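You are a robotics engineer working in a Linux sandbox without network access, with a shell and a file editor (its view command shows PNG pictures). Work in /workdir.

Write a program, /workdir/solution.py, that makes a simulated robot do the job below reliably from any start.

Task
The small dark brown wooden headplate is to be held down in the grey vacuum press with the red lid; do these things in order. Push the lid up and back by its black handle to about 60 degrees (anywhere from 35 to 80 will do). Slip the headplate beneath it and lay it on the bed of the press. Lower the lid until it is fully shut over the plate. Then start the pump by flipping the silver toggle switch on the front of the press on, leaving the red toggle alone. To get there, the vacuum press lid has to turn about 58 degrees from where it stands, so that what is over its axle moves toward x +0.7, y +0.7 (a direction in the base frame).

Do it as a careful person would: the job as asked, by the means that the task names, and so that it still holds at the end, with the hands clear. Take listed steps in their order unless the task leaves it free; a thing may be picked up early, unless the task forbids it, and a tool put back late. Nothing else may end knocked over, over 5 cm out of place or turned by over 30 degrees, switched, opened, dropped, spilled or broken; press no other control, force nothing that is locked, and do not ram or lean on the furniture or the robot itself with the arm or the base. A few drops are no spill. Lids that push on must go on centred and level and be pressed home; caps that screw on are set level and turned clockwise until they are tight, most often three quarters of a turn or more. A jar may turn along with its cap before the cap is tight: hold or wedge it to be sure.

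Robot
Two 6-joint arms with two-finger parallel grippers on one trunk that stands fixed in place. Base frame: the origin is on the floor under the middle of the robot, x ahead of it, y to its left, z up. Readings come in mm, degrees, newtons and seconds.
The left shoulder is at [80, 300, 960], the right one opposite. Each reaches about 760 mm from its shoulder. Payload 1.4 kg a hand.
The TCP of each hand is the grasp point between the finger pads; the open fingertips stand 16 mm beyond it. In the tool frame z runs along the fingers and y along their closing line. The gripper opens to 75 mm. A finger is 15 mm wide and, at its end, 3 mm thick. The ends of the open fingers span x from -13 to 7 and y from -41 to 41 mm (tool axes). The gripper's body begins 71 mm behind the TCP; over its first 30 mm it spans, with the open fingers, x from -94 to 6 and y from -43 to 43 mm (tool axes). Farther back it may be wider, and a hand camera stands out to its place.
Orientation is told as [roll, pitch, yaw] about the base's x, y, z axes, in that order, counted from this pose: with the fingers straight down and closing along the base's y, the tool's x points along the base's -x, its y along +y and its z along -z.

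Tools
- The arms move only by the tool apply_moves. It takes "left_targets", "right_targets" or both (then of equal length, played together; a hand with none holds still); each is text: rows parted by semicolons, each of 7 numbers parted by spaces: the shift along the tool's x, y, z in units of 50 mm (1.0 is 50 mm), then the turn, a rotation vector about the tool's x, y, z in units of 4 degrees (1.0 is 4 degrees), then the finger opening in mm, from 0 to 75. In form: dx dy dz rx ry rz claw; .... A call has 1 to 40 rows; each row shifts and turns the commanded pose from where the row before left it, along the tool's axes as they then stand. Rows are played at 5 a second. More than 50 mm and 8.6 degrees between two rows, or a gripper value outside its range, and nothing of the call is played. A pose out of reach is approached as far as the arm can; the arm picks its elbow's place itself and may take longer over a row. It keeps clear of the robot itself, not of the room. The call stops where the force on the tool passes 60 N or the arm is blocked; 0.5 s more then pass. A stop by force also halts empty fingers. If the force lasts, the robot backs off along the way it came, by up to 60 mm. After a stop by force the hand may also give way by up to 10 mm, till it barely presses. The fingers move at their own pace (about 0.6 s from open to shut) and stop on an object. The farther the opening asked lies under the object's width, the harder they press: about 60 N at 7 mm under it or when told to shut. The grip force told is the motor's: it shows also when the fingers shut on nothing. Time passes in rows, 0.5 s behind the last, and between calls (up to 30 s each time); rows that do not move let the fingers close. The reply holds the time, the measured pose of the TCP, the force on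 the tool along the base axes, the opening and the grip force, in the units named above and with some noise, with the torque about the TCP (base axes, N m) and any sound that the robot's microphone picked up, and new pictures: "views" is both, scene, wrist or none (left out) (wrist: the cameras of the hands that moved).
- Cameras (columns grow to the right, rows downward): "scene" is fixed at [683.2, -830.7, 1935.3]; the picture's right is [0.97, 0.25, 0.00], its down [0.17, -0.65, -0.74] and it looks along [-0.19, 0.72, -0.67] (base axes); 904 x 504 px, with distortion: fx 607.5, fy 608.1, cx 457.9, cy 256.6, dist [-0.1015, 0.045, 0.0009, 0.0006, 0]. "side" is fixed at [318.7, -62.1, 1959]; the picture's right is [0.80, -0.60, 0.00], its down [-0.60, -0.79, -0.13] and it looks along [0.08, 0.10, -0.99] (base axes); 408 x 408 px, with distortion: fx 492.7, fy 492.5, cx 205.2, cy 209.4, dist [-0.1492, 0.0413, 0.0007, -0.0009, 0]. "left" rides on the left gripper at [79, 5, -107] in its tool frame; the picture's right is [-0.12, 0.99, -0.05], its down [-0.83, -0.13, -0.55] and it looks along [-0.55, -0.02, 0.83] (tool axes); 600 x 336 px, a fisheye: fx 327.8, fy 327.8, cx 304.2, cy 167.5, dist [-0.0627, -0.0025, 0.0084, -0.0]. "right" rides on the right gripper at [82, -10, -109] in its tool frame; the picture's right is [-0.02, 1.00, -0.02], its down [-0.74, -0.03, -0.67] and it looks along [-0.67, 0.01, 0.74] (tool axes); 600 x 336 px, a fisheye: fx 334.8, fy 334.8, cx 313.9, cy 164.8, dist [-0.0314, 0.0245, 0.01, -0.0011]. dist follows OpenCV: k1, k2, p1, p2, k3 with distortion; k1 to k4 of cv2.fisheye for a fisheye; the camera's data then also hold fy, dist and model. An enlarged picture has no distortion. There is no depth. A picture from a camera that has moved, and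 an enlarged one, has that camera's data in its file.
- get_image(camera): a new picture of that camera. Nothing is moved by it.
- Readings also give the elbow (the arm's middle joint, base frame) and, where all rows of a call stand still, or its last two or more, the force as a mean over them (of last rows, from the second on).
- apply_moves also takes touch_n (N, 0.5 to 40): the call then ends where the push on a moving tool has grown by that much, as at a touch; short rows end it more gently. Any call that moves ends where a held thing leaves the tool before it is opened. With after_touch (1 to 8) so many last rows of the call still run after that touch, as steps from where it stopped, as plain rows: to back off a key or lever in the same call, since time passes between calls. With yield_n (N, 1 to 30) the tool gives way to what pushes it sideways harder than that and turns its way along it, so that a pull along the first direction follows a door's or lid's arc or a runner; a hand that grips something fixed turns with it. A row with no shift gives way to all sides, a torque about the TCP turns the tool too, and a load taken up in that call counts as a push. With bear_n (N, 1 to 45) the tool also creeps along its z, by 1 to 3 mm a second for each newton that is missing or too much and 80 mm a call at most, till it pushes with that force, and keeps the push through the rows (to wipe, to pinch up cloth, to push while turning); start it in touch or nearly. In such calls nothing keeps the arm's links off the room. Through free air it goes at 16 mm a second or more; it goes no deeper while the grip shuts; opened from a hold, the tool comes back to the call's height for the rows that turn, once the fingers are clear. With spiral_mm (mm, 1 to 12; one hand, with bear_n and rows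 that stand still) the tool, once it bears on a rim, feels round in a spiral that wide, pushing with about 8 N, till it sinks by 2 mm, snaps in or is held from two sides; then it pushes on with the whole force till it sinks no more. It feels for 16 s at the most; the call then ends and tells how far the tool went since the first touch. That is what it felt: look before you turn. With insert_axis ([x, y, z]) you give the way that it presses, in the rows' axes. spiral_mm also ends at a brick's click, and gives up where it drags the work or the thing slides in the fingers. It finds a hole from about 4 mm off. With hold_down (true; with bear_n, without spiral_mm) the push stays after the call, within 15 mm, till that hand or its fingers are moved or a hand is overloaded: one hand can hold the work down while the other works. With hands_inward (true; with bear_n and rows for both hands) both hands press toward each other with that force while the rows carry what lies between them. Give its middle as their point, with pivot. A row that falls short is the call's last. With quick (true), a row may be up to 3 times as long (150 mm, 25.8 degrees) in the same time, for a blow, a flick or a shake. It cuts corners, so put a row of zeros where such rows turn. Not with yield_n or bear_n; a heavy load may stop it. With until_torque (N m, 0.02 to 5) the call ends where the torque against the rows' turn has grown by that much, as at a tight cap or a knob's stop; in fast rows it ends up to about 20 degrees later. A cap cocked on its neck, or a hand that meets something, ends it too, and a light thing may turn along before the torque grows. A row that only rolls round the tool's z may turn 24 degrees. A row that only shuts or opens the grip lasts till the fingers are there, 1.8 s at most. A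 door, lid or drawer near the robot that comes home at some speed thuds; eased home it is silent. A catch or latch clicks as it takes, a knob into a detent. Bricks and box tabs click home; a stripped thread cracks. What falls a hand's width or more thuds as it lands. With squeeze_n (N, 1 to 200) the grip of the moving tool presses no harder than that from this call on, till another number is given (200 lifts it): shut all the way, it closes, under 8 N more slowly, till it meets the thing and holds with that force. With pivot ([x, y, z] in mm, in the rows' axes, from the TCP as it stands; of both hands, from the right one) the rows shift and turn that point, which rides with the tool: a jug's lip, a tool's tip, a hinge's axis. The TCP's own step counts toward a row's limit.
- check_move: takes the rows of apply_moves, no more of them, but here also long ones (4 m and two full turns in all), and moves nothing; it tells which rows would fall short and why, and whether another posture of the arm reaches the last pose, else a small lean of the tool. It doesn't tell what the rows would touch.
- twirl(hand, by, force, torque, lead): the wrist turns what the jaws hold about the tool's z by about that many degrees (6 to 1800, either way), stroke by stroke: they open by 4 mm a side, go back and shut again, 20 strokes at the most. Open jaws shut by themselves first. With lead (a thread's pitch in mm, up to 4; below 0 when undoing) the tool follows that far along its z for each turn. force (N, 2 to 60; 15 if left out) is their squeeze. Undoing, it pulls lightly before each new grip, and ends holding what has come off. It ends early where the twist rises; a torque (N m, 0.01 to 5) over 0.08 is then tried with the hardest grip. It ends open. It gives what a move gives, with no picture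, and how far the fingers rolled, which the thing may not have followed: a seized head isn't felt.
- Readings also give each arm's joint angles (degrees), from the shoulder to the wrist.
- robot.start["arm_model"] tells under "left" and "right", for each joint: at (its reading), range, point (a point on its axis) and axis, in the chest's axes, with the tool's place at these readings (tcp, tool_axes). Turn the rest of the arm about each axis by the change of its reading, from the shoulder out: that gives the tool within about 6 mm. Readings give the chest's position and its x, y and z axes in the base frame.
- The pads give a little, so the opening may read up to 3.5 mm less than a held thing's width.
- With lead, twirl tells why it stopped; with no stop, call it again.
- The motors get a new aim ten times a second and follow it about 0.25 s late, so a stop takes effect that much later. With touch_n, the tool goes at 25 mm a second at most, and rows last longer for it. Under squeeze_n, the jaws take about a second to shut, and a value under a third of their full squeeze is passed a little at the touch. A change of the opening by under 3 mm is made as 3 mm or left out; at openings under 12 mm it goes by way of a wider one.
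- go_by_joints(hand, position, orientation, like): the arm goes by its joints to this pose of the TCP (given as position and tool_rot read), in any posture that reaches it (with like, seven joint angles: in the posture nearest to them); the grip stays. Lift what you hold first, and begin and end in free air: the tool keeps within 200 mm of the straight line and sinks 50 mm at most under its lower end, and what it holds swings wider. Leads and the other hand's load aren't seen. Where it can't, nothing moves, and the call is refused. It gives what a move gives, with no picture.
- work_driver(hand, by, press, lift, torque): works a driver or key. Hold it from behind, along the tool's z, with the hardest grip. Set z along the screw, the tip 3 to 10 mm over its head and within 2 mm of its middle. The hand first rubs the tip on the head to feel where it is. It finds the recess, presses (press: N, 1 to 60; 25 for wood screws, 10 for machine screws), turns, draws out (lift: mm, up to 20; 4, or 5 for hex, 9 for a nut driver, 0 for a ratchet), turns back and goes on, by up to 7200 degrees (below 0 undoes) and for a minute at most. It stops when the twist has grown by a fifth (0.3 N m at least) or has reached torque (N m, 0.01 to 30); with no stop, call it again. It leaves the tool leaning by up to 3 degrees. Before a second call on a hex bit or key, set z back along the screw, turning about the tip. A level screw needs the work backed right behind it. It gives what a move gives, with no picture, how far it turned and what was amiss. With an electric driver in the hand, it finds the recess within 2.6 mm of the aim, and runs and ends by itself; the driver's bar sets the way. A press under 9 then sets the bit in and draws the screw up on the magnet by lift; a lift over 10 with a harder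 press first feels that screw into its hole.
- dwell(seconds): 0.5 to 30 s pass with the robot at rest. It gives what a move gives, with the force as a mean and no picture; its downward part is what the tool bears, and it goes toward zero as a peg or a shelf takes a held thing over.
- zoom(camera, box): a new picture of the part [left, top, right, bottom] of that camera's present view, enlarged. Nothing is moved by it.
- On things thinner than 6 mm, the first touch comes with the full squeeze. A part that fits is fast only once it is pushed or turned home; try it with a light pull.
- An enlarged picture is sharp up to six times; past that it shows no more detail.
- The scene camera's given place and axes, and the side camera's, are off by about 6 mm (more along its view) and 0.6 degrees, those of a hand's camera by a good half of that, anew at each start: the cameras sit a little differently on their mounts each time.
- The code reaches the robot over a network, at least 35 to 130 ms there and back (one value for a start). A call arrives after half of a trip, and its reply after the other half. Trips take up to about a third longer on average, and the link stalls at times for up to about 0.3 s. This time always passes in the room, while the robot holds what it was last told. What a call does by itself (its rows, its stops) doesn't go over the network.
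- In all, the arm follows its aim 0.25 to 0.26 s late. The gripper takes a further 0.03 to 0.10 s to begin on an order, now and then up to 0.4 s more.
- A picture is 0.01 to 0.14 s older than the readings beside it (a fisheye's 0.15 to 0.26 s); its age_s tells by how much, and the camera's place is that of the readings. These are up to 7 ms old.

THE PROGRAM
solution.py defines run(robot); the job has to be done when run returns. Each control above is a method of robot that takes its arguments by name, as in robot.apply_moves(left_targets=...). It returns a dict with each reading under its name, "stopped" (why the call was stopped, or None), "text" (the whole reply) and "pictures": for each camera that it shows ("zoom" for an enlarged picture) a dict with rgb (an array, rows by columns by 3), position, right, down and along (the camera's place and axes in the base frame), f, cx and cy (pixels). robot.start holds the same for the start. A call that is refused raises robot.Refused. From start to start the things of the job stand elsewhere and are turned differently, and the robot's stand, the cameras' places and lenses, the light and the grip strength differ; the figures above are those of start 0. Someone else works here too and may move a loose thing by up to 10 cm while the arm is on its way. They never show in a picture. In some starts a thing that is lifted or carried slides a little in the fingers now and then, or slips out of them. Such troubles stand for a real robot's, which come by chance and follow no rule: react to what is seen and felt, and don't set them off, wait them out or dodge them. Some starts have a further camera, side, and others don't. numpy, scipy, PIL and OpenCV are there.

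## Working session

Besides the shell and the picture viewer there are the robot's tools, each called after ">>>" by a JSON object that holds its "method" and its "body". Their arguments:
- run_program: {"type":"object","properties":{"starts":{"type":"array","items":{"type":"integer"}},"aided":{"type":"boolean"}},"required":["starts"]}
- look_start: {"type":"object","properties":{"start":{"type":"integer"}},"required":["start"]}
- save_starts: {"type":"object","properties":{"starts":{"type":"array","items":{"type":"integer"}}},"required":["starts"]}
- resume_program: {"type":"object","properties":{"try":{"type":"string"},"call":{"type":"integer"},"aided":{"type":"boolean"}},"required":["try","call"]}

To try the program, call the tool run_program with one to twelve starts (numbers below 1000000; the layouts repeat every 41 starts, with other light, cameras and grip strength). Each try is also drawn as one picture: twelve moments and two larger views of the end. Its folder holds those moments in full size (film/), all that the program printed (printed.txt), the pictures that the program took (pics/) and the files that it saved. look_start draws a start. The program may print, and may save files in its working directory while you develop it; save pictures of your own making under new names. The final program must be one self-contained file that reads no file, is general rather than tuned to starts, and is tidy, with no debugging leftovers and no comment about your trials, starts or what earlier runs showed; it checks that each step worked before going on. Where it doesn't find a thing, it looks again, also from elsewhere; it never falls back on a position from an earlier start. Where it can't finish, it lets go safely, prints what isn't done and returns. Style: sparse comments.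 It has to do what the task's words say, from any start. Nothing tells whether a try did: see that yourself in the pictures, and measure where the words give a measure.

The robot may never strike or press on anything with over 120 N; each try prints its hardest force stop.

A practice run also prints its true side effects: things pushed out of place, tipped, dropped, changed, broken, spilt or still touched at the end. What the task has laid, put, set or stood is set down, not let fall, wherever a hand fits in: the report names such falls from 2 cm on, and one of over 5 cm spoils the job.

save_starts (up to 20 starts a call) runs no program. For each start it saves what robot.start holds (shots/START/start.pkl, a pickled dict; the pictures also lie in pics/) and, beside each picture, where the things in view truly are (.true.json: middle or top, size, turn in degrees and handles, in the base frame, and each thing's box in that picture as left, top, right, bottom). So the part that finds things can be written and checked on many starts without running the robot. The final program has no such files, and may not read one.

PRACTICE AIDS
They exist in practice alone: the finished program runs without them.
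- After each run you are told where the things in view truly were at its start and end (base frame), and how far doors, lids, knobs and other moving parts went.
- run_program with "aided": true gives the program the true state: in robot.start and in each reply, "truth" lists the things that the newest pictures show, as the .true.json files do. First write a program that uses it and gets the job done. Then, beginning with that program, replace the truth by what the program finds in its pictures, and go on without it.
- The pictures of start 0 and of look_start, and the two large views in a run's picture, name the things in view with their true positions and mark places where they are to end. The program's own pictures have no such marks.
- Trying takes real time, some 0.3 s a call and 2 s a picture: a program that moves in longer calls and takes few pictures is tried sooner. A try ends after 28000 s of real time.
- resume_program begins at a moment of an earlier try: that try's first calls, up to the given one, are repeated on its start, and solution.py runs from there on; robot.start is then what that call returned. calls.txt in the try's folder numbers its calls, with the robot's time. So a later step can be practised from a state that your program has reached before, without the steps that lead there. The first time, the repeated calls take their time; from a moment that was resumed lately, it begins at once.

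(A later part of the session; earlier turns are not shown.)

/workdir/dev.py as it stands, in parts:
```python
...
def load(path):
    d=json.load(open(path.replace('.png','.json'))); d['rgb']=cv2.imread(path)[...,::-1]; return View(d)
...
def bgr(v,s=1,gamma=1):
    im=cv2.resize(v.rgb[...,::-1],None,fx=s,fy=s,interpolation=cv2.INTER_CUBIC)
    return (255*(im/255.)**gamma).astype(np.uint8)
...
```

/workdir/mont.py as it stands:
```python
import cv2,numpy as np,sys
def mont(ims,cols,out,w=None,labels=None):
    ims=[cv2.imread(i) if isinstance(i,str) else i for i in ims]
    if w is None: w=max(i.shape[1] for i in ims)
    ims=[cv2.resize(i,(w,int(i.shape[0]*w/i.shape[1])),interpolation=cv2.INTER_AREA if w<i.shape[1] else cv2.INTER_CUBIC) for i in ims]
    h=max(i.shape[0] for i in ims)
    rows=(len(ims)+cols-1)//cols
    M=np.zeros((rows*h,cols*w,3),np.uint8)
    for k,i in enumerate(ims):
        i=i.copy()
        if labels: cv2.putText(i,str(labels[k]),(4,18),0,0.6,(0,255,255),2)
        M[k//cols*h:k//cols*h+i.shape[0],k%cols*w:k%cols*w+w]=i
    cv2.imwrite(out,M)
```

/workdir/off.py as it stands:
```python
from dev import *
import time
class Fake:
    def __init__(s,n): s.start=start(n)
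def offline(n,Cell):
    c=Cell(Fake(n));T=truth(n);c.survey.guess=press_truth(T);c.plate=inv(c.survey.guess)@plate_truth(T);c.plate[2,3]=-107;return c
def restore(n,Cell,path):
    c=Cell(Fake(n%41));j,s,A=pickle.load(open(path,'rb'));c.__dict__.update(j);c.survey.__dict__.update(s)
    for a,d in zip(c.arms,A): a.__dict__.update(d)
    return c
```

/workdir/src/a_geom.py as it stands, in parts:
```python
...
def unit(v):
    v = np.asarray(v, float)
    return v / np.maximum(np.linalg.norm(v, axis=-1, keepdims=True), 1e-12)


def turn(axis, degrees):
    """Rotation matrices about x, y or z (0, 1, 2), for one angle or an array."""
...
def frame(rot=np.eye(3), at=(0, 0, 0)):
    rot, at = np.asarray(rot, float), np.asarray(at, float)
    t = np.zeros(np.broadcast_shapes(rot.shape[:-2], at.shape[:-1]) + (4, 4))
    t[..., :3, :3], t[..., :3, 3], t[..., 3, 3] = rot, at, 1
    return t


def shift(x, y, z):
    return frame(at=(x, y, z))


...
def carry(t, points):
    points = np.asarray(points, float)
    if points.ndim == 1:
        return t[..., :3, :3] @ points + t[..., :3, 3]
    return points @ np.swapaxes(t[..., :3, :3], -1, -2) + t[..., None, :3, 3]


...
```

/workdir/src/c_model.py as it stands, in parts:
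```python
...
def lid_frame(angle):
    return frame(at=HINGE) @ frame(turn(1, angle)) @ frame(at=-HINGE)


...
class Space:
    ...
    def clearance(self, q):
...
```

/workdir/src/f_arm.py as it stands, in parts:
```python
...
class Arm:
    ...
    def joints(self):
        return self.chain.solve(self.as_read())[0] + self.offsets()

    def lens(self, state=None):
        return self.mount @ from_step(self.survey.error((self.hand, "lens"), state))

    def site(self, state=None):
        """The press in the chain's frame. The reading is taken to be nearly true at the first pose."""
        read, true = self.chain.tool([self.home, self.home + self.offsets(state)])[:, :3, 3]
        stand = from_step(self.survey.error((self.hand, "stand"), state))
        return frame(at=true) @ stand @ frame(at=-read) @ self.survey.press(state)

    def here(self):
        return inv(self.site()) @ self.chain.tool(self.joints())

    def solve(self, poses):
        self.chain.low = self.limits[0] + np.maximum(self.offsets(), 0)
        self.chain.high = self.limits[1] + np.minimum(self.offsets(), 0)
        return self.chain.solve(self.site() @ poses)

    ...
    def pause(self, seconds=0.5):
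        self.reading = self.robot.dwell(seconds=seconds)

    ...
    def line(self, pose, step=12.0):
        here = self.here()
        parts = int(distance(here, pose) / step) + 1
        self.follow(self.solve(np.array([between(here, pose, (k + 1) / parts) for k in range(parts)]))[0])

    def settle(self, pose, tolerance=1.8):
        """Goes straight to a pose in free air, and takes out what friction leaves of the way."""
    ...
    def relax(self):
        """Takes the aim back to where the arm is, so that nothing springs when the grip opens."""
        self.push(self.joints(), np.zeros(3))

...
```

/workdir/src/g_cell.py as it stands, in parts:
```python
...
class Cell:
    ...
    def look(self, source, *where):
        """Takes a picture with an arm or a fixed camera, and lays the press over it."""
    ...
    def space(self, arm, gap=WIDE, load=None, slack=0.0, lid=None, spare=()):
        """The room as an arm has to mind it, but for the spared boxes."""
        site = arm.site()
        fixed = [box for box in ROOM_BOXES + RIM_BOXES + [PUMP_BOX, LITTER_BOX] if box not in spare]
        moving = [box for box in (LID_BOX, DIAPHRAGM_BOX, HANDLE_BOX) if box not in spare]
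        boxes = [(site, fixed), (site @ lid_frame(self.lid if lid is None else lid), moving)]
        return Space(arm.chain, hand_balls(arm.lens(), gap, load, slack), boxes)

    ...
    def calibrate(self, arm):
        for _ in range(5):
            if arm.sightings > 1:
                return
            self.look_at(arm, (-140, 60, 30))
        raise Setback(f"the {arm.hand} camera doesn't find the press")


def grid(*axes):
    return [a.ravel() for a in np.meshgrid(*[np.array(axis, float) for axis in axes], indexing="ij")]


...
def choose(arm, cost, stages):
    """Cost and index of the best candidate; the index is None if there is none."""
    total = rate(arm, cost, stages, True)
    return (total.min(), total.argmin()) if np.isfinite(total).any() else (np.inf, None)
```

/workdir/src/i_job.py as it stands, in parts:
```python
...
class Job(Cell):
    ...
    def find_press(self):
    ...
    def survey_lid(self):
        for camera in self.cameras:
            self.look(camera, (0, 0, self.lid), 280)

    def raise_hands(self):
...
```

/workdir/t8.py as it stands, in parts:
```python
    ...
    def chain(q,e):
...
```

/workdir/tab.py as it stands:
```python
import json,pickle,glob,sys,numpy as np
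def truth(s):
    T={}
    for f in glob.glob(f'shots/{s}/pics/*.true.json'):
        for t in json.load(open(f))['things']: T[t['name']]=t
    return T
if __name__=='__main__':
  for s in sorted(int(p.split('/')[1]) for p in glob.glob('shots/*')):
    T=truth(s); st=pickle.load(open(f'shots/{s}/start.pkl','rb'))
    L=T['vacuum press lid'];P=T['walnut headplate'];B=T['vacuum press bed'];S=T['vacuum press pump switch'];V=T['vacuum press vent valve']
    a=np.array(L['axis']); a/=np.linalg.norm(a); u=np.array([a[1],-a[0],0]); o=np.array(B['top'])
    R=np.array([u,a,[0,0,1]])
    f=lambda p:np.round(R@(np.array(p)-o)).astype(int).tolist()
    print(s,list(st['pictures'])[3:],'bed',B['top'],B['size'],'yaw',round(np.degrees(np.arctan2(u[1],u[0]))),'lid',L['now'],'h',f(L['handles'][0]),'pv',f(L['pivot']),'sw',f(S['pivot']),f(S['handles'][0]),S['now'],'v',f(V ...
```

```bash
cd /workdir && python - <<'E'
from dev import *
fs=sorted(glob.glob('runs/014_start8/pics/*.png'))[-3:];print(fs)
mont([bgr(load(f),1,0.6) for f in fs],3,'v/a.png',w=600)
E
```

```text
['runs/014_start8/pics/092_zoom.png', 'runs/014_start8/pics/093_zoom.png', 'runs/014_start8/pics/094_left.png']
```

View /workdir/v/a.png

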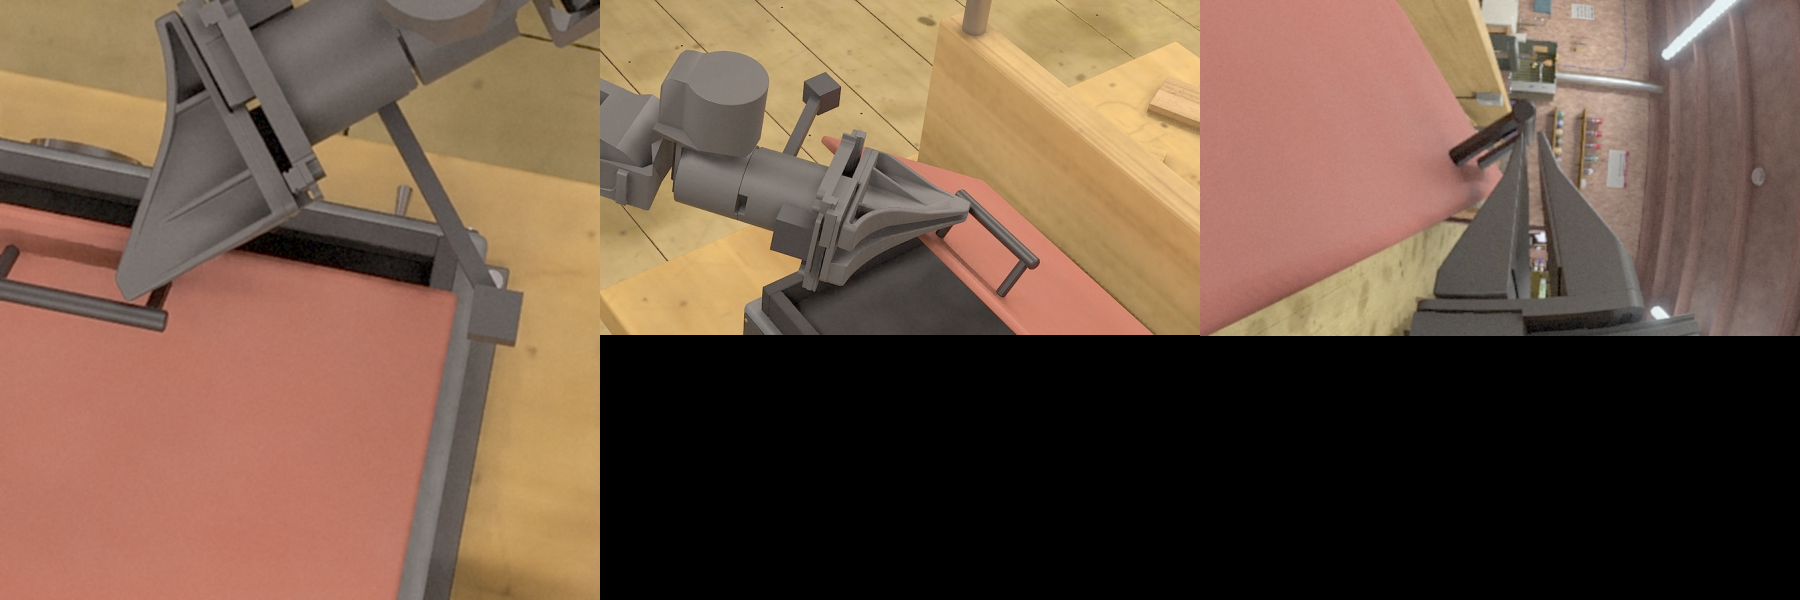

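```bash
cd /workdir && cat > t30.py <<'E'
from off import *
from i_job import *
for f,ang in (('041',34.1),('074',36.6),('106',34.1),('139',42.3),('173',41.2)):
    c=restore(8,Job,f'runs/013_start8/s{f}.pkl');a=c.arms[0];H=a.here()
    L=inv(H)@lid_frame(ang);e=carry(L,[(-120,y,33.8) for y in (165,0)]);d=unit(e[1]-e[0])
    print(f,'corner',e[0],'at x=45',e[0]+d*(45-e[0,0])/d[0],'x=7',e[0]+d*(7-e[0,0])/d[0],'lid x',100*L[:3,0],'lid z',100*L[:3,2])
print(a.lens()[:3,3],a.mount[:3,3])
E
python t30.py; ./lg 013 8 24 18 | grep push | sed 's/ sw .*//' | tail -7 | cut -c1-140 | awk '{print $8,$9,$10,$NF}'
```

```text
041 corner [  75.2  -27.4 -102.9] at x=45 [ 45.  -28.7 -66.8] x=7 [  7.  -30.2 -21.4] lid x [ 69.1 -45.4  56.3] lid z [33.3 89.1 30.9]
074 corner [  73.3  -25.9 -101. ] at x=45 [ 45.  -27.1 -66.3] x=7 [  7.  -28.7 -19.8] lid x [ 68.7 -48.1  54.5] lid z [35.8 87.7 32.2]
106 corner [  72.9  -28.  -103.4] at x=45 [ 45.  -29.  -69.8] x=7 [  7.  -30.2 -24. ] lid x [ 69.5 -44.5  56.5] lid z [33.  89.5 29.8]
139 corner [ 73.6 -26.4 -97.1] at x=45 [ 45.  -28.3 -59.5] x=7 [  7.  -30.8  -9.5] lid x [ 68.3 -54.   49.2] lid z [40.9 84.1 35.4]
173 corner [ 70.2 -28.9 -97.7] at x=45 [ 45.  -30.7 -65. ] x=7 [  7.  -33.3 -15.8] lid x [ 68.8 -52.4  50.3] lid z [39.3 85.1 34.9]
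[  80.7    1.9 -105.5] [  82.3    3.1 -107.6]
[-119.9 28.1 68.9] 0.4
[-117.6 28.8 79.] 3.0
[-111.1 29.6 100.8] 8.4
[-103. 30.2 122.3] 13.8
[-93. 31.7 144.6] 19.6
[-79.2 34. 170.4] 26.4
[-62.7 38.5 199.1] 34.1
```

```bash
cd /workdir && cat > src/y2.py <<'E'
def _run(robot):
    job=Job(robot);job.find_press();job.survey_lid();job.raise_hands()
    arm=min(job.arms,key=lambda a:np.linalg.norm(a.site()[:3,3]-a.chain.base));job.calibrate(arm)
    for ro,ph in ((0,0),(0,25),(0,42),(0,-20),(40,20),(65,10),(-40,20),(-65,10),(90,0),(-90,0)):
        n=turn(2,ro)@turn(1,-ph)@EX
        R0=Rotation.align_vectors([-EZ],[n])[0].as_matrix()
        x,y,yaw=grid((-105,-90,-60,-20,30),(-150,-120,-90,90,120,150),range(0,360,10))
        rot=turn(2,yaw)@R0;L=arm.lens()[:3,3]
        poses=frame(rot,np.c_[x,y,0*x+LID_TOP]-rot@L)
        sp=job.space(arm,0);nocam=job.space(arm,0);nocam.hand=nocam.hand[nocam.hand[:,0]<25]
        _,k=choose(arm,np.linalg.norm(arm.solve(poses)[0]-arm.joints(),axis=1)/80,[(sp,shift(0,0,70)@poses,10),(nocam,shift(0,0,18)@poses,4)])
        if k is None: print(ro,ph,'none');continue
        try:
            job.go(arm,shift(0,0,70)@poses[k],0);arm.settle(shift(0,0,65)@poses[k],3);job.look(arm)
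            arm.line(shift(0,0,-8)@poses[k],5);arm.pause()
            C=arm.here()@arm.lens()
            print(ro,ph,'n(cam)',-100*C[2,:3],'h %.1f'%(C[2,3]-LID_TOP),C[:2,3],'rest %.0f'%nocam.clearance(arm.joints()))
            arm.relax();arm.line(shift(0,0,70)@poses[k])
        except Setback as e: print(e)
E
./mk "z_dbg y2"
```

```text
(no output)
```

>>> {"method": "run_program", "body": {"starts": [3,25], "aided": true}}

```text
start 3: the program ran to its end; ended at 196 s after 101 calls; force stops 0; side effects: none; picture: runs/015_start3/film.png
truly, at the start (base frame, mm): vacuum press lid middle [655.0, 324.0, 997.0], turned to -0.0 degrees (shut 0.0, open 95.0); walnut headplate middle [476.0, 532.0, 859.0], turned 12.0 degrees; vacuum press bed top [656.0, 325.0, 966.0], turned -38.0 degrees; vacuum press pump switch middle [462.0, 289.0, 896.0], turned to -0.0 degrees (shut 0.0, open 50.0); vacuum press vent valve middle [525.0, 240.0, 896.0], turned to -0.0 degrees (shut 0.0, open 50.0); vacuum press diaphragm middle [656.0, 325.0, 990.0], slid to -0.0 (shut 0.0, open 20.0)
truly, at the end (base frame, mm): vacuum press lid middle [655.0, 324.0, 997.0], turned to -0.0 degrees (shut 0.0, open 95.0); walnut headplate middle [476.0, 532.0, 859.0], turned 12.0 degrees; vacuum press bed top [656.0, 325.0, 966.0], turned -38.0 degrees; vacuum press pump switch middle [462.0, 289.0, 896.0], turned to -0.0 degrees (shut 0.0, open 50.0); vacuum press vent valve middle [525.0, 240.0, 896.0], turned to -0.0 degrees (shut 0.0, open 50.0); steam box lid middle [1102.0, -13.0, 949.0], turned to -0.0 degrees (shut 0.0, open 95.0)
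truly, parts that move: vacuum press lid turns from 0 (shut) to 95 (open) degrees: -0 at the start, -0 to -0 on the way, -0 at the end; vacuum press pump switch turns from 0 (shut) to 50 (open) degrees: -0 at the start, -0 to -0 on the way, -0 at the end; vacuum press vent valve turns from 0 (shut) to 50 (open) degrees: -0 at the start, -0 to -0 on the way, -0 at the end; vacuum press diaphragm slides from 0 (shut) to 20 (open) mm: -0 at the start, -0 to -0 on the way, -0 at the end; steam box lid turns from 0 (shut) to 95 (open) degrees: -0 at the start, -0 to -0 on the way, -0 at the end
0 0 n(cam) [ -9.1 -72.5 -68.3] h 21.8 [-18.1  89.5] rest 82
0 25 n(cam) [ -6.  -95.3 -29.7] h 10.7 [-90.2 118.8] rest 35
0 42 n(cam) [ -8.2 -99.6   2.1] h 4.6 [-103.6  148.5] rest 19
0 -20 n(cam) [-11.4 -41.  -90.5] h 25.1 [ -88.  -122.8] rest 16
40 20 n(cam) [ 56.4 -77.9 -27.3] h 12.1 [-59.9  88.4] rest 33
65 10 n(cam) [ 86.4 -44.9 -22.9] h 13.5 [ 30.  150.2] rest 20
-40 20 n(cam) [-69.5 -69.9 -17. ] h 13.4 [-19.  151.4] rest 21
-65 10 n(cam) [-94.1 -32.6  -9.4] h 15.4 [-105.4  -91. ] rest 46
90 0 n(cam) [99.5 -3.2 -9.3] h 11.0 [ 29.2 151. ] rest 20
-90 0 n(cam) [-99.1  12.7   5.1] h 14.9 [-92.2 -88.7] rest 32

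start 25: the program ran to its end; ended at 188 s after 100 calls; force stops 0; side effects: none; picture: runs/015_start25/film.png
truly, at the start (base frame, mm): vacuum press lid middle [542.0, -242.0, 1007.0], turned to -0.0 degrees (shut 0.0, open 95.0); walnut headplate middle [461.0, 31.0, 869.0], turned 140.0 degrees; vacuum press bed top [544.0, -242.0, 976.0], turned -83.0 degrees; vacuum press pump switch middle [381.0, -131.0, 906.0], turned to -0.0 degrees (shut 0.0, open 50.0); vacuum press vent valve middle [391.0, -210.0, 906.0], turned to -0.0 degrees (shut 0.0, open 50.0); vacuum press diaphragm middle [544.0, -242.0, 1000.0], slid to -0.0 (shut 0.0, open 20.0)
truly, at the end (base frame, mm): vacuum press lid middle [542.0, -242.0, 1007.0], turned to -0.0 degrees (shut 0.0, open 95.0); walnut headplate middle [461.0, 31.0, 869.0], turned 140.0 degrees; vacuum press bed top [544.0, -242.0, 976.0], turned -83.0 degrees; vacuum press pump switch middle [381.0, -131.0, 906.0], turned to -0.0 degrees (shut 0.0, open 50.0); steam box lid middle [621.0, -797.0, 959.0], turned to -0.0 degrees (shut 0.0, open 95.0); vacuum press vent valve middle [391.0, -210.0, 906.0], turned to -0.0 degrees (shut 0.0, open 50.0); branding lever middle [996.0, -463.0, 1169.0], turned to -0.0 degrees (shut 0.0, open 80.0); branding ram middle [1013.0, -416.0, 996.0], slid to -0.0 (shut 0.0, open 48.0)
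truly, parts that move: vacuum press lid turns from 0 (shut) to 95 (open) degrees: -0 at the start, -0 to -0 on the way, -0 at the end; vacuum press pump switch turns from 0 (shut) to 50 (open) degrees: -0 at the start, -0 to -0 on the way, -0 at the end; vacuum press vent valve turns from 0 (shut) to 50 (open) degrees: -0 at the start, -0 to -0 on the way, -0 at the end; vacuum press diaphragm slides from 0 (shut) to 20 (open) mm: -0 at the start, -0 to -0 on the way, -0 at the end; branding lever turns from 0 (shut) to 80 (open) degrees: -0 at the start, -0 to -0 on the way, -0 at the end; branding ram slides from 0 (shut) to 48 (open) mm: -0 at the start, -0 to -0 on the way, -0 at the end; steam box lid turns from 0 (shut) to 95 (open) degrees: -0 at the start, -0 to -0 on the way, -0 at the end
0 0 n(cam) [ 19.1 -68.  -70.8] h 18.5 [-102.7  -89.2] rest 57
0 25 n(cam) [ 16.8 -93.5 -31.1] h 9.5 [-104.2  -90.1] rest 33
0 42 n(cam) [ 12.7 -99.2  -1.7] h 6.9 [-103.7 -151.4] rest 22
0 -20 n(cam) [ 16.3 -38.3 -90.9] h 21.5 [  33.2 -150.9] rest 20
40 20 n(cam) [ 74.7 -64.3 -16.7] h 16.1 [ -93.2 -152.1] rest 24
65 10 n(cam) [ 96.7 -25.1  -5.4] h 16.7 [29.2 91. ] rest 16
-40 20 n(cam) [-47.4 -82.2 -31.7] h 9.6 [-87.3 151.2] rest 39
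-65 10 n(cam) [-82.6 -50.3 -25.4] h 7.6 [-106.4  152.2] rest 16
90 0 n(cam) [97.1 21.7 10.1] h 18.8 [-21.7 152.1] rest 13
-90 0 n(cam) [-98.5  -8.9 -14.7] h 4.9 [ -19.4 -119. ] rest 10
```

```bash
cd /workdir && ./mk z_dbg && wc -l src/*.py && cat src/a_geom.py src/b_kin.py src/c_model.py
```

```text
  139 src/a_geom.py
   63 src/b_kin.py
  214 src/c_model.py
  246 src/d_fit.py
  134 src/e_see.py
  185 src/f_arm.py
  220 src/g_cell.py
  181 src/h_plan.py
  295 src/i_job.py
   58 src/x0.py
   37 src/x1.py
   19 src/x2.py
   19 src/x3.py
   27 src/x4.py
   35 src/y1.py
   19 src/y2.py
   82 src/z_dbg.py
 1973 total
import collections
import itertools
import re

import cv2
import numpy as np
from scipy.optimize import least_squares
from scipy.spatial.transform import Rotation

EX, EY, EZ = np.eye(3)


def unit(v):
    v = np.asarray(v, float)
    return v / np.maximum(np.linalg.norm(v, axis=-1, keepdims=True), 1e-12)


def turn(axis, degrees):
    """Rotation matrices about x, y or z (0, 1, 2), for one angle or an array."""
    a = np.radians(np.asarray(degrees, float))
    i, j = (axis + 1) % 3, (axis + 2) % 3
    m = np.zeros(a.shape + (3, 3))
    m[..., axis, axis] = 1
    m[..., i, i] = m[..., j, j] = np.cos(a)
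    m[..., j, i] = np.sin(a)
    m[..., i, j] = -np.sin(a)
    return m


def frame(rot=np.eye(3), at=(0, 0, 0)):
    rot, at = np.asarray(rot, float), np.asarray(at, float)
    t = np.zeros(np.broadcast_shapes(rot.shape[:-2], at.shape[:-1]) + (4, 4))
    t[..., :3, :3], t[..., :3, 3], t[..., 3, 3] = rot, at, 1
    return t


def shift(x, y, z):
    return frame(at=(x, y, z))


def inv(t):
    rot = np.swapaxes(t[..., :3, :3], -1, -2)
    return frame(rot, -(rot @ t[..., :3, 3:])[..., 0])


def carry(t, points):
    points = np.asarray(points, float)
    if points.ndim == 1:
        return t[..., :3, :3] @ points + t[..., :3, 3]
    return points @ np.swapaxes(t[..., :3, :3], -1, -2) + t[..., None, :3, 3]


def from_step(step):
    """Frame from a shift (mm) and a rotation vector (degrees)."""
    return frame(cv2.Rodrigues(np.radians(np.asarray(step[3:], float)))[0], step[:3])


def to_step(t):
    return np.r_[t[:3, 3], Rotation.from_matrix(t[:3, :3]).as_rotvec(degrees=True)]


def between(a, b, share):
    return a @ from_step(to_step(inv(a) @ b) * share)


def heading(t):
    return np.degrees(np.arctan2(t[1, 0], t[0, 0]))


def tones(rgb):
    """Log brightness, redness and yellowness: steps in them don't depend on the light."""
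    r, g, b = np.moveaxis(np.asarray(rgb, np.float32) + 15, -1, 0)
    return np.stack([0.6 * np.log(r + g), 1.5 * np.log(r / g), 1.2 * np.log(g / b)], -1)


def sample(image, pixels):
    at = np.asarray(pixels, np.float32)
    return cv2.remap(image, at[..., 0], at[..., 1], cv2.INTER_LINEAR, borderMode=cv2.BORDER_REPLICATE)


class View:
    """A picture with its lens and the pose of its camera."""

    def __init__(self, picture):
        self.rgb = np.ascontiguousarray(picture["rgb"], np.uint8)
        self.size = np.array(self.rgb.shape[1::-1])
        axes = np.column_stack([picture[k] for k in ("right", "down", "along")])
        self.pose = frame(Rotation.from_matrix(axes).as_matrix(), picture["position"])
        self.focal = np.array([picture["f"], picture.get("fy") or picture["f"]], float)
        self.centre = np.array([picture["cx"], picture["cy"]], float)
        self.fisheye = picture.get("model") == "fisheye"
        dist = picture.get("dist")
        self.dist = np.r_[[] if dist is None else dist, np.zeros(5)][:5]
        self.smooth = cv2.GaussianBlur(self.rgb.astype(np.float32), (0, 0), 0.6)
        self.hidden = np.zeros(self.rgb.shape[:2], np.uint8)
        self.gradients = {}

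    def pixels(self, points):
        """Pixels of points given in the camera's frame."""
        x, y, z = np.moveaxis(np.asarray(points, float), -1, 0)
        k = self.dist
        if self.fisheye:
            r = np.maximum(np.hypot(x, y), 1e-9)
            a = np.minimum(np.arctan2(r, z), 1.5)
            s = a * (1 + k[0] * a**2 + k[1] * a**4 + k[2] * a**6 + k[3] * a**8) / r
            u, v = x * s, y * s
        else:
            z = np.maximum(z, 0.6 * np.hypot(x, y) + 1e-6)
            x, y = x / z, y / z
            r2 = x * x + y * y
            s = 1 + k[0] * r2 + k[1] * r2**2 + k[4] * r2**3
            u = x * s + 2 * k[2] * x * y + k[3] * (r2 + 2 * x * x)
            v = y * s + k[2] * (r2 + 2 * y * y) + 2 * k[3] * x * y
        return np.stack([u, v], -1) * self.focal + self.centre

    def rays(self, pixels):
        """Unit rays, in the camera's frame, through pixels."""
        flat = ((np.asarray(pixels, float) - self.centre) / self.focal).reshape(-1, 1, 2)
        if self.fisheye:
            flat = cv2.fisheye.undistortPoints(flat, np.eye(3), self.dist[:4])
        else:
            flat = cv2.undistortPoints(flat, np.eye(3), self.dist)
        return unit(np.c_[flat[:, 0], np.ones(len(flat))])

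    def holds(self, pixels, border=0):
        return np.all((pixels >= border) & (pixels <= self.size - 1 - border), -1)

    def gradient(self, blur):
        if blur not in self.gradients:
            tone = cv2.GaussianBlur(tones(self.smooth), (0, 0), blur) * (2.5 * blur)
            self.gradients[blur] = np.concatenate(np.gradient(tone, axis=(1, 0)), -1)
        return self.gradients[blur]

    def hide(self, centres, radii):
        """Masks the hull of spheres given in the camera's frame."""
        around = unit(list(itertools.product((-1, 0, 1), repeat=3)))
        points = (centres[:, None] + radii[:, None, None] * around).reshape(-1, 3)
        if (points[:, 2] > 0).all():
            cv2.fillConvexPoly(self.hidden, cv2.convexHull(self.pixels(points).astype(np.int32)), 255)
from a_geom import *  # build


class Chain:
    """Kinematics of one arm. Joints: swing, three pitches, wrist lean, wrist roll."""

    def __init__(self, model, chest):
        points = np.array(model["point"], float)[[0, 1, 3, 4, 5, 6]] + chest
        axes = np.array(model["axis"], float)[[0, 1, 3, 4, 5, 6]]
        tool = frame(np.array(model["tool_axes"]).T, np.array(model["tcp"]) + chest)
        self.sign = np.array([axes[0, 2], 1, 1, 1, axes[0, 2], axes[0, 2]]).round()
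        q = self.from_reading(model["at"])
        ends = [self.from_reading(end) for end in np.array(model["range"]).T]
        self.low, self.high = np.minimum(*ends), np.maximum(*ends)
        self.base = np.r_[points[0, :2], points[1, 2]]
        wrist = points[4] + axes[4] * (axes[4] @ (points[5] - points[4]))
        self.out = np.linalg.norm(points[1] - self.base)
        self.upper, self.fore = np.linalg.norm(np.diff(points[1:4], axis=0), axis=1)
        self.neck = np.linalg.norm(wrist - points[3])
        fore = turn(2, -q[0]) @ (points[3] - points[2])
        self.crook = np.degrees(np.arctan2(fore[0], fore[2])) - q[1] - q[2]
        self.hand = -carry(inv(tool), wrist)

    def from_reading(self, angles):
        return (np.array(angles, float)[[0, 1, 3, 4, 5, 6]] - [0, 0, 0, 0, 90, 0]) * self.sign

    def links(self, q):
        """Frames of upper arm, forearm, wrist housing, wrist and tool."""
        q = np.asarray(q, float)
        swing = turn(2, q[..., 0])
        pitch = np.cumsum(q[..., 1:4], -1)
        upper = swing @ turn(1, pitch[..., 0])
        fore = swing @ turn(1, pitch[..., 1] + self.crook)
        neck = swing @ turn(1, pitch[..., 2])
        tool = neck @ turn(0, q[..., 4]) @ turn(2, q[..., 5])
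        shoulder = self.base + self.out * swing[..., 0]
        elbow = shoulder + self.upper * upper[..., 2]
        knuckle = elbow + self.fore * fore[..., 2]
        wrist = knuckle + self.neck * neck[..., 2]
        return (frame(upper, shoulder), frame(fore, elbow), frame(neck, knuckle),
                frame(tool, wrist + tool @ self.hand))

    def tool(self, q):
        return self.links(q)[-1]

    def solve(self, tool):
        """Joint angles for tool poses, and the degrees left to the nearest joint limit."""
        rot = tool[..., :3, :3]
        wrist = tool[..., :3, 3] - rot @ self.hand - self.base
        swing = np.degrees(np.arctan2(wrist[..., 1], wrist[..., 0]))
        m = turn(2, -swing) @ rot
        lean = np.arcsin(np.clip(-m[..., 1, 2], -1, 1))
        pitch = (np.arctan2(m[..., 0, 2], m[..., 2, 2]) + 0.7) % (2 * np.pi) - 0.7
        roll = np.arctan2(m[..., 1, 0], m[..., 1, 1])
        r = np.hypot(wrist[..., 0], wrist[..., 1]) - self.out - self.neck * np.sin(pitch)
        z = wrist[..., 2] - self.neck * np.cos(pitch)
        cos = (r * r + z * z - self.upper**2 - self.fore**2) / (2 * self.upper * self.fore)
        bend = np.arccos(np.clip(cos, -1, 1))
        lift = np.arctan2(r, z) - np.arctan2(self.fore * np.sin(bend), self.upper + self.fore * np.cos(bend))
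        q = np.degrees(np.stack([np.radians(swing), lift, bend, pitch - lift - bend, lean, roll], -1))
        q += np.array([0, 0, -1, 1, 0, 0]) * self.crook
        spare = np.minimum(q - self.low, self.high - q).min(-1)
        return q, np.minimum(spare, (1 - cos) * 100)
from b_kin import *  # build

# Press frame: origin in the middle of the bed, x toward the hinge, y to the left, z up.
BENCH_Z = -114.0
LID_HALF = np.array([120.0, 165.0])
BED_HALF = np.array([90.0, 130.0])
RIM_TOP, LID_TOP = 28.8, 33.8
HINGE = np.array([124.0, 0.0, 28.0])
BAR = np.array([-100.0, 0.0, 68.0])
POST = 35.0
PUMP = np.array([-132.0, 130.0, -62.0])
VENT = np.array([-132.0, 50.0, -62.0])
GAUGE = np.array([-141.0, -50.0, -65.0])
LEVER_ENDS = np.array([[0, 0, 0], [-28.5, 0, 0]])
LEVER_TIP = np.array([-25.0, 0.0, 0.0])
THROW = 25.0
PLATE_HALF = np.array([65.0, 30.0, 7.0])
WIDE = 75.0

# Keep-out boxes (low corner, high corner) in the frames of press, lid and robot.
BENCH_BOX = ((-190, -2000, -260), (700, 350, BENCH_Z))
LITTER_BOX = ((-190, -400, BENCH_Z), (200, 350, BENCH_Z + 16))
FLANGE_BOX = ((-131, -199, BENCH_Z), (131, 199, BENCH_Z + 5))
BODY_BOX = ((-132, -179, BENCH_Z), (130, 179, 0))
PUMP_BOX = ((-162, 125, -80), (-130, 135, -44))
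BOARD_BOX = ((200, -2000, BENCH_Z), (236, 335, 86))
OUTLET_BOX = ((165, -150, -10), (200, -62, 86))
ROOM_BOXES = [
    BENCH_BOX,
    FLANGE_BOX,
    BODY_BOX,
    ((-162, 45, -80), (-130, 55, -44)),
    ((-143, -85, -100), (-130, -15, -30)),
    BOARD_BOX,
    OUTLET_BOX,
    ((200, 283, 86), (236, 318, 1500)),
    ((270, -2000, BENCH_Z), (700, 100, 450)),
    ((-130, -2000, BENCH_Z), (200, -385, 50)),
]
RIM_BOXES = [((-120, -165, -3.7), (-106, 165, RIM_TOP)), ((106, -165, -3.7), (120, 165, RIM_TOP)),
             ((-120, -165, -3.7), (120, -151, RIM_TOP)), ((-120, 151, -3.7), (120, 165, RIM_TOP))]
LID_BOX = ((-120, -165, RIM_TOP), (120, 165, LID_TOP))
DIAPHRAGM_BOX = ((-104, -148, 22), (104, 148, RIM_TOP))
HANDLE_BOX = ((-105, -43, LID_TOP), (-95, 43, 73))
TRUNK_BOXES = [
    ((-75, -430, 0), (165, 430, 852)),
    ((-85, -35, 850), (-15, 35, 1700)),
    ((-130, -100, 1480), (90, 100, 1750)),
]

# The arm as spheres (x, y, z, radius) in the frames of its links.
UPPER_BALLS = [(0, 0, z, 38) for z in (0, 50, 100, 150, 200)] + [(0, 0, 264, 55)]
FORE_BALLS = [(-50, 0, 25, 48)] + [(-58 + 58 * s, 0, 14 + 238 * s, 35) for s in (0.25, 0.4, 0.55, 0.7, 0.85)]
NECK_BALLS = [(0, 0, 0, 45), (-40, 0, 38, 30), (-50, 0, 74, 33), (-74, 0, 74, 34)]
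HAND_BALLS = ([(x, y, -72, 17) for x in (-80, -44, -8) for y in (-29, 0, 29)] + [(-85, 0, -98, 18)]
              + [(-44, 0, z, 32) for z in (-100, -125, -150, -178)] + [(x, 0, -120, 10) for x in (5, 30, 55)])
FINGER_BALLS = [(-2.5, 2, 13.5, 2.5), (4.5, 2, 13.5, 2.5), (-13, 3.5, 2, 3.5), (3, 4, 2, 4), (-24, 5, -10, 5),
                (1, 6, -10, 6), (-36, 8, -24, 8), (-1, 8, -24, 8), (-50, 14, -38, 12), (-27, 13, -38, 13),
                (-5, 13, -38, 12), (-68, 20, -47, 11), (-87, 20, -50, 11), (-2, 20, -52, 11), (-35, 20, -52, 11)]
PLATE_BALLS = [(x, y, 0, 8) for x in range(-60, 61, 20) for y in (-25, 0, 25) if y or abs(x) == 60]


def lid_frame(angle):
    return frame(at=HINGE) @ frame(turn(1, angle)) @ frame(at=-HINGE)


def lever_frame(angle, pivot=PUMP):
    return frame(turn(1, angle), pivot)


def flat(plate):
    """The pose of the plate once it has sunk onto the bed or the bench beneath it."""
    floor = 0 if plate[2, 3] > BENCH_Z / 2 else BENCH_Z
    return frame(turn(2, heading(plate)), np.r_[plate[:2, 3], floor + PLATE_HALF[2]])


def hand_balls(lens, gap, load=None, slack=0.0):
    """Spheres of the hand. Fingers and load are shrunk by slack: they may come that much closer to things."""
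    finger = np.array(FINGER_BALLS) + [0, gap / 2, 0, -slack]
    parts = [HAND_BALLS, [np.r_[carry(lens, -12 * EZ), 21]], finger, finger * [1, -1, 1, 1]]
    if load is not None:
        plate = np.array(PLATE_BALLS, float)
        parts.append(np.c_[carry(load, plate[:, :3]), plate[:, 3] - slack])
    return np.vstack(parts)


def finger_distance(points, gap):
    """Distance of points, in the tool frame, from the wedge that the fingers sweep as they close."""
    x, y, z = np.moveaxis(points, -1, 0)
    thick = np.interp(z, (-50, -12, 14), (23, 7.3, 2.7))
    return np.max([x - 7, z - 16, 0.72 * (z - 16) - 0.69 * (x + 5.5), np.abs(y) - gap / 2 - thick], 0)


def arm_balls(chain, q, hand):
    parts = [np.array(b, float) for b in (UPPER_BALLS, FORE_BALLS, NECK_BALLS, hand)]
    centres = np.concatenate([carry(t, b[:, :3]) for t, b in zip(chain.links(q), parts)], -2)
    return centres, np.vstack(parts)[:, 3]


def box_distance(points, box):
    low, high = np.array(box, float)
    x, y, z = (np.abs(points[..., i] - (low[i] + high[i]) / 2) - (high[i] - low[i]) / 2 for i in range(3))
    outside = np.sqrt(np.maximum(x, 0)**2 + np.maximum(y, 0)**2 + np.maximum(z, 0)**2)
    return outside + np.minimum(np.maximum(np.maximum(x, y), z), 0)


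def ball_gaps(a, a_radii, b, b_radii):
    square = (a * a).sum(-1)[..., :, None] + (b * b).sum(-1)[..., None, :] - 2 * a @ np.swapaxes(b, -1, -2)
    return (np.sqrt(np.maximum(square, 0)) - a_radii[:, None] - b_radii).min((-1, -2))


class Space:
    """Clearance of one arm from the room, the robot and the other arm."""

    def __init__(self, chain, hand, boxes, other=None):
        self.chain, self.hand, self.boxes, self.other = chain, hand, boxes, other

    def clearance(self, q):
        centres, radii = arm_balls(self.chain, q, self.hand)
        links = len(UPPER_BALLS) + len(FORE_BALLS) - 2
        tip = len(radii) - len(self.hand)
        least = ball_gaps(centres[..., :links, :], radii[:links], centres[..., tip:, :], radii[tip:]) + 15
        centres, radii = centres[..., 2:, :], radii[2:]
        for pose, boxes in self.boxes + [(np.eye(4), TRUNK_BOXES)]:
            local = carry(inv(pose), centres)
            for box in boxes:
                least = np.minimum(least, (box_distance(local, box) - radii).min(-1))
        if self.other is not None:
            least = np.minimum(least, ball_gaps(centres, radii, *self.other) - 15)
        return least

    def usable(self, q):
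        """Whether the joints are off their limits and the singular postures."""
        q = np.asarray(q)
        spare = np.minimum(q - self.chain.low, self.chain.high - q).min(-1)
        wrist = carry(self.chain.tool(q), -self.chain.hand) - self.chain.base
        ahead = (wrist * turn(2, q[..., 0])[..., 0]).sum(-1)
        bent = q[..., 2] + self.chain.crook > 8
        return (spare > 0.5) & (q[..., 1] > -42) & bent & (np.abs(q[..., 4]) < 80) & (ahead > 100)

    def trace(self, corners, step=18.0):
        """Joint-space polyline, sampled so that no part moves much more than step mm."""
        path = [np.array(corners[:1])]
        for a, b in zip(corners, corners[1:]):
            path.append(np.linspace(a, b, int(self.length([a, b]) / step) + 2)[1:])
        return np.vstack(path)

    @staticmethod
    def length(corners):
        return np.linalg.norm(np.diff(corners, axis=0) * [9, 8, 7, 4.5, 3.5, 2.5], axis=1).sum()

    def route(self, start, goal, margin=30.0, allowed=None):
        """Short clear path in joint space, or None. The margin tapers to that of the two ends."""
        ends = np.array([start, goal])
        end_clear = self.clearance(ends)
        rng = np.random.default_rng(int(100 * np.abs(ends).sum()))

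        def need(q):
            away = np.linalg.norm((q[:, None] - ends) * [9, 8, 7, 4.5, 3.5, 2.5], axis=-1)
            return np.minimum(margin, (end_clear - 2 + 0.12 * away).min(1))

        def fine(q):
            good = self.usable(q) & (self.clearance(q) >= need(q))
            return good if allowed is None else good & allowed(self.chain.tool(q))

        def free(a, b):
            q = self.trace([a, b])[1:-1]
            return not len(q) or (fine(q[::4]).all() and fine(q).all())

        if free(start, goal):
            return self.trace([start, goal])
        trees = [[(ends[0], None)], [(ends[1], None)]]
        for attempt in range(400):
            own, far = trees[attempt % 2], trees[1 - attempt % 2]
            samples = self.scatter(own[rng.integers(len(own))][0], far[0][0], rng)
            good = fine(samples)
            if not good.any():
                continue
            q = samples[good.argmax()]
            near = min(own, key=lambda node: self.length([node[0], q]))
            if not free(near[0], q):
                continue
            own.append((q, near))
            meet = min(far, key=lambda node: self.length([node[0], q]))
            if free(q, meet[0]):
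                halves = []
                for node in (own[-1], meet):
                    halves.append([])
                    while node:
                        halves[-1].append(node[0])
                        node = node[1]
                corners = halves[attempt % 2][::-1] + halves[1 - attempt % 2]
                return self.trace(self.shorten(corners, free, rng))
        return None

    def scatter(self, q, toward, rng, count=10):
        """Random postures around one, changed either by the joints or by shifting and swivelling the tool."""
        size = rng.choice([4, 10, 25])
        if rng.random() < 0.5:
            return q + rng.random((count, 1))**3 * (toward - q) + size * rng.normal(size=(count, 6))
        tool = self.chain.tool(q)
        rot = turn(2, 1.5 * size * rng.normal(size=count)) @ tool[:3, :3]
        return self.chain.solve(frame(rot, tool[:3, 3] + 5 * size * rng.normal(size=(count, 3))))[0]

    @staticmethod
    def shorten(corners, free, rng):
        for _ in range(30):
            if len(corners) < 3:
                break
            i, j = np.sort(rng.choice(len(corners) - 1, 2, replace=False))
            a, b = (corners[k] + rng.random() * (corners[k + 1] - corners[k]) for k in (i, j))
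            if free(a, b):
                corners = corners[:i + 1] + [a, b] + corners[j + 1:]
        return corners
```

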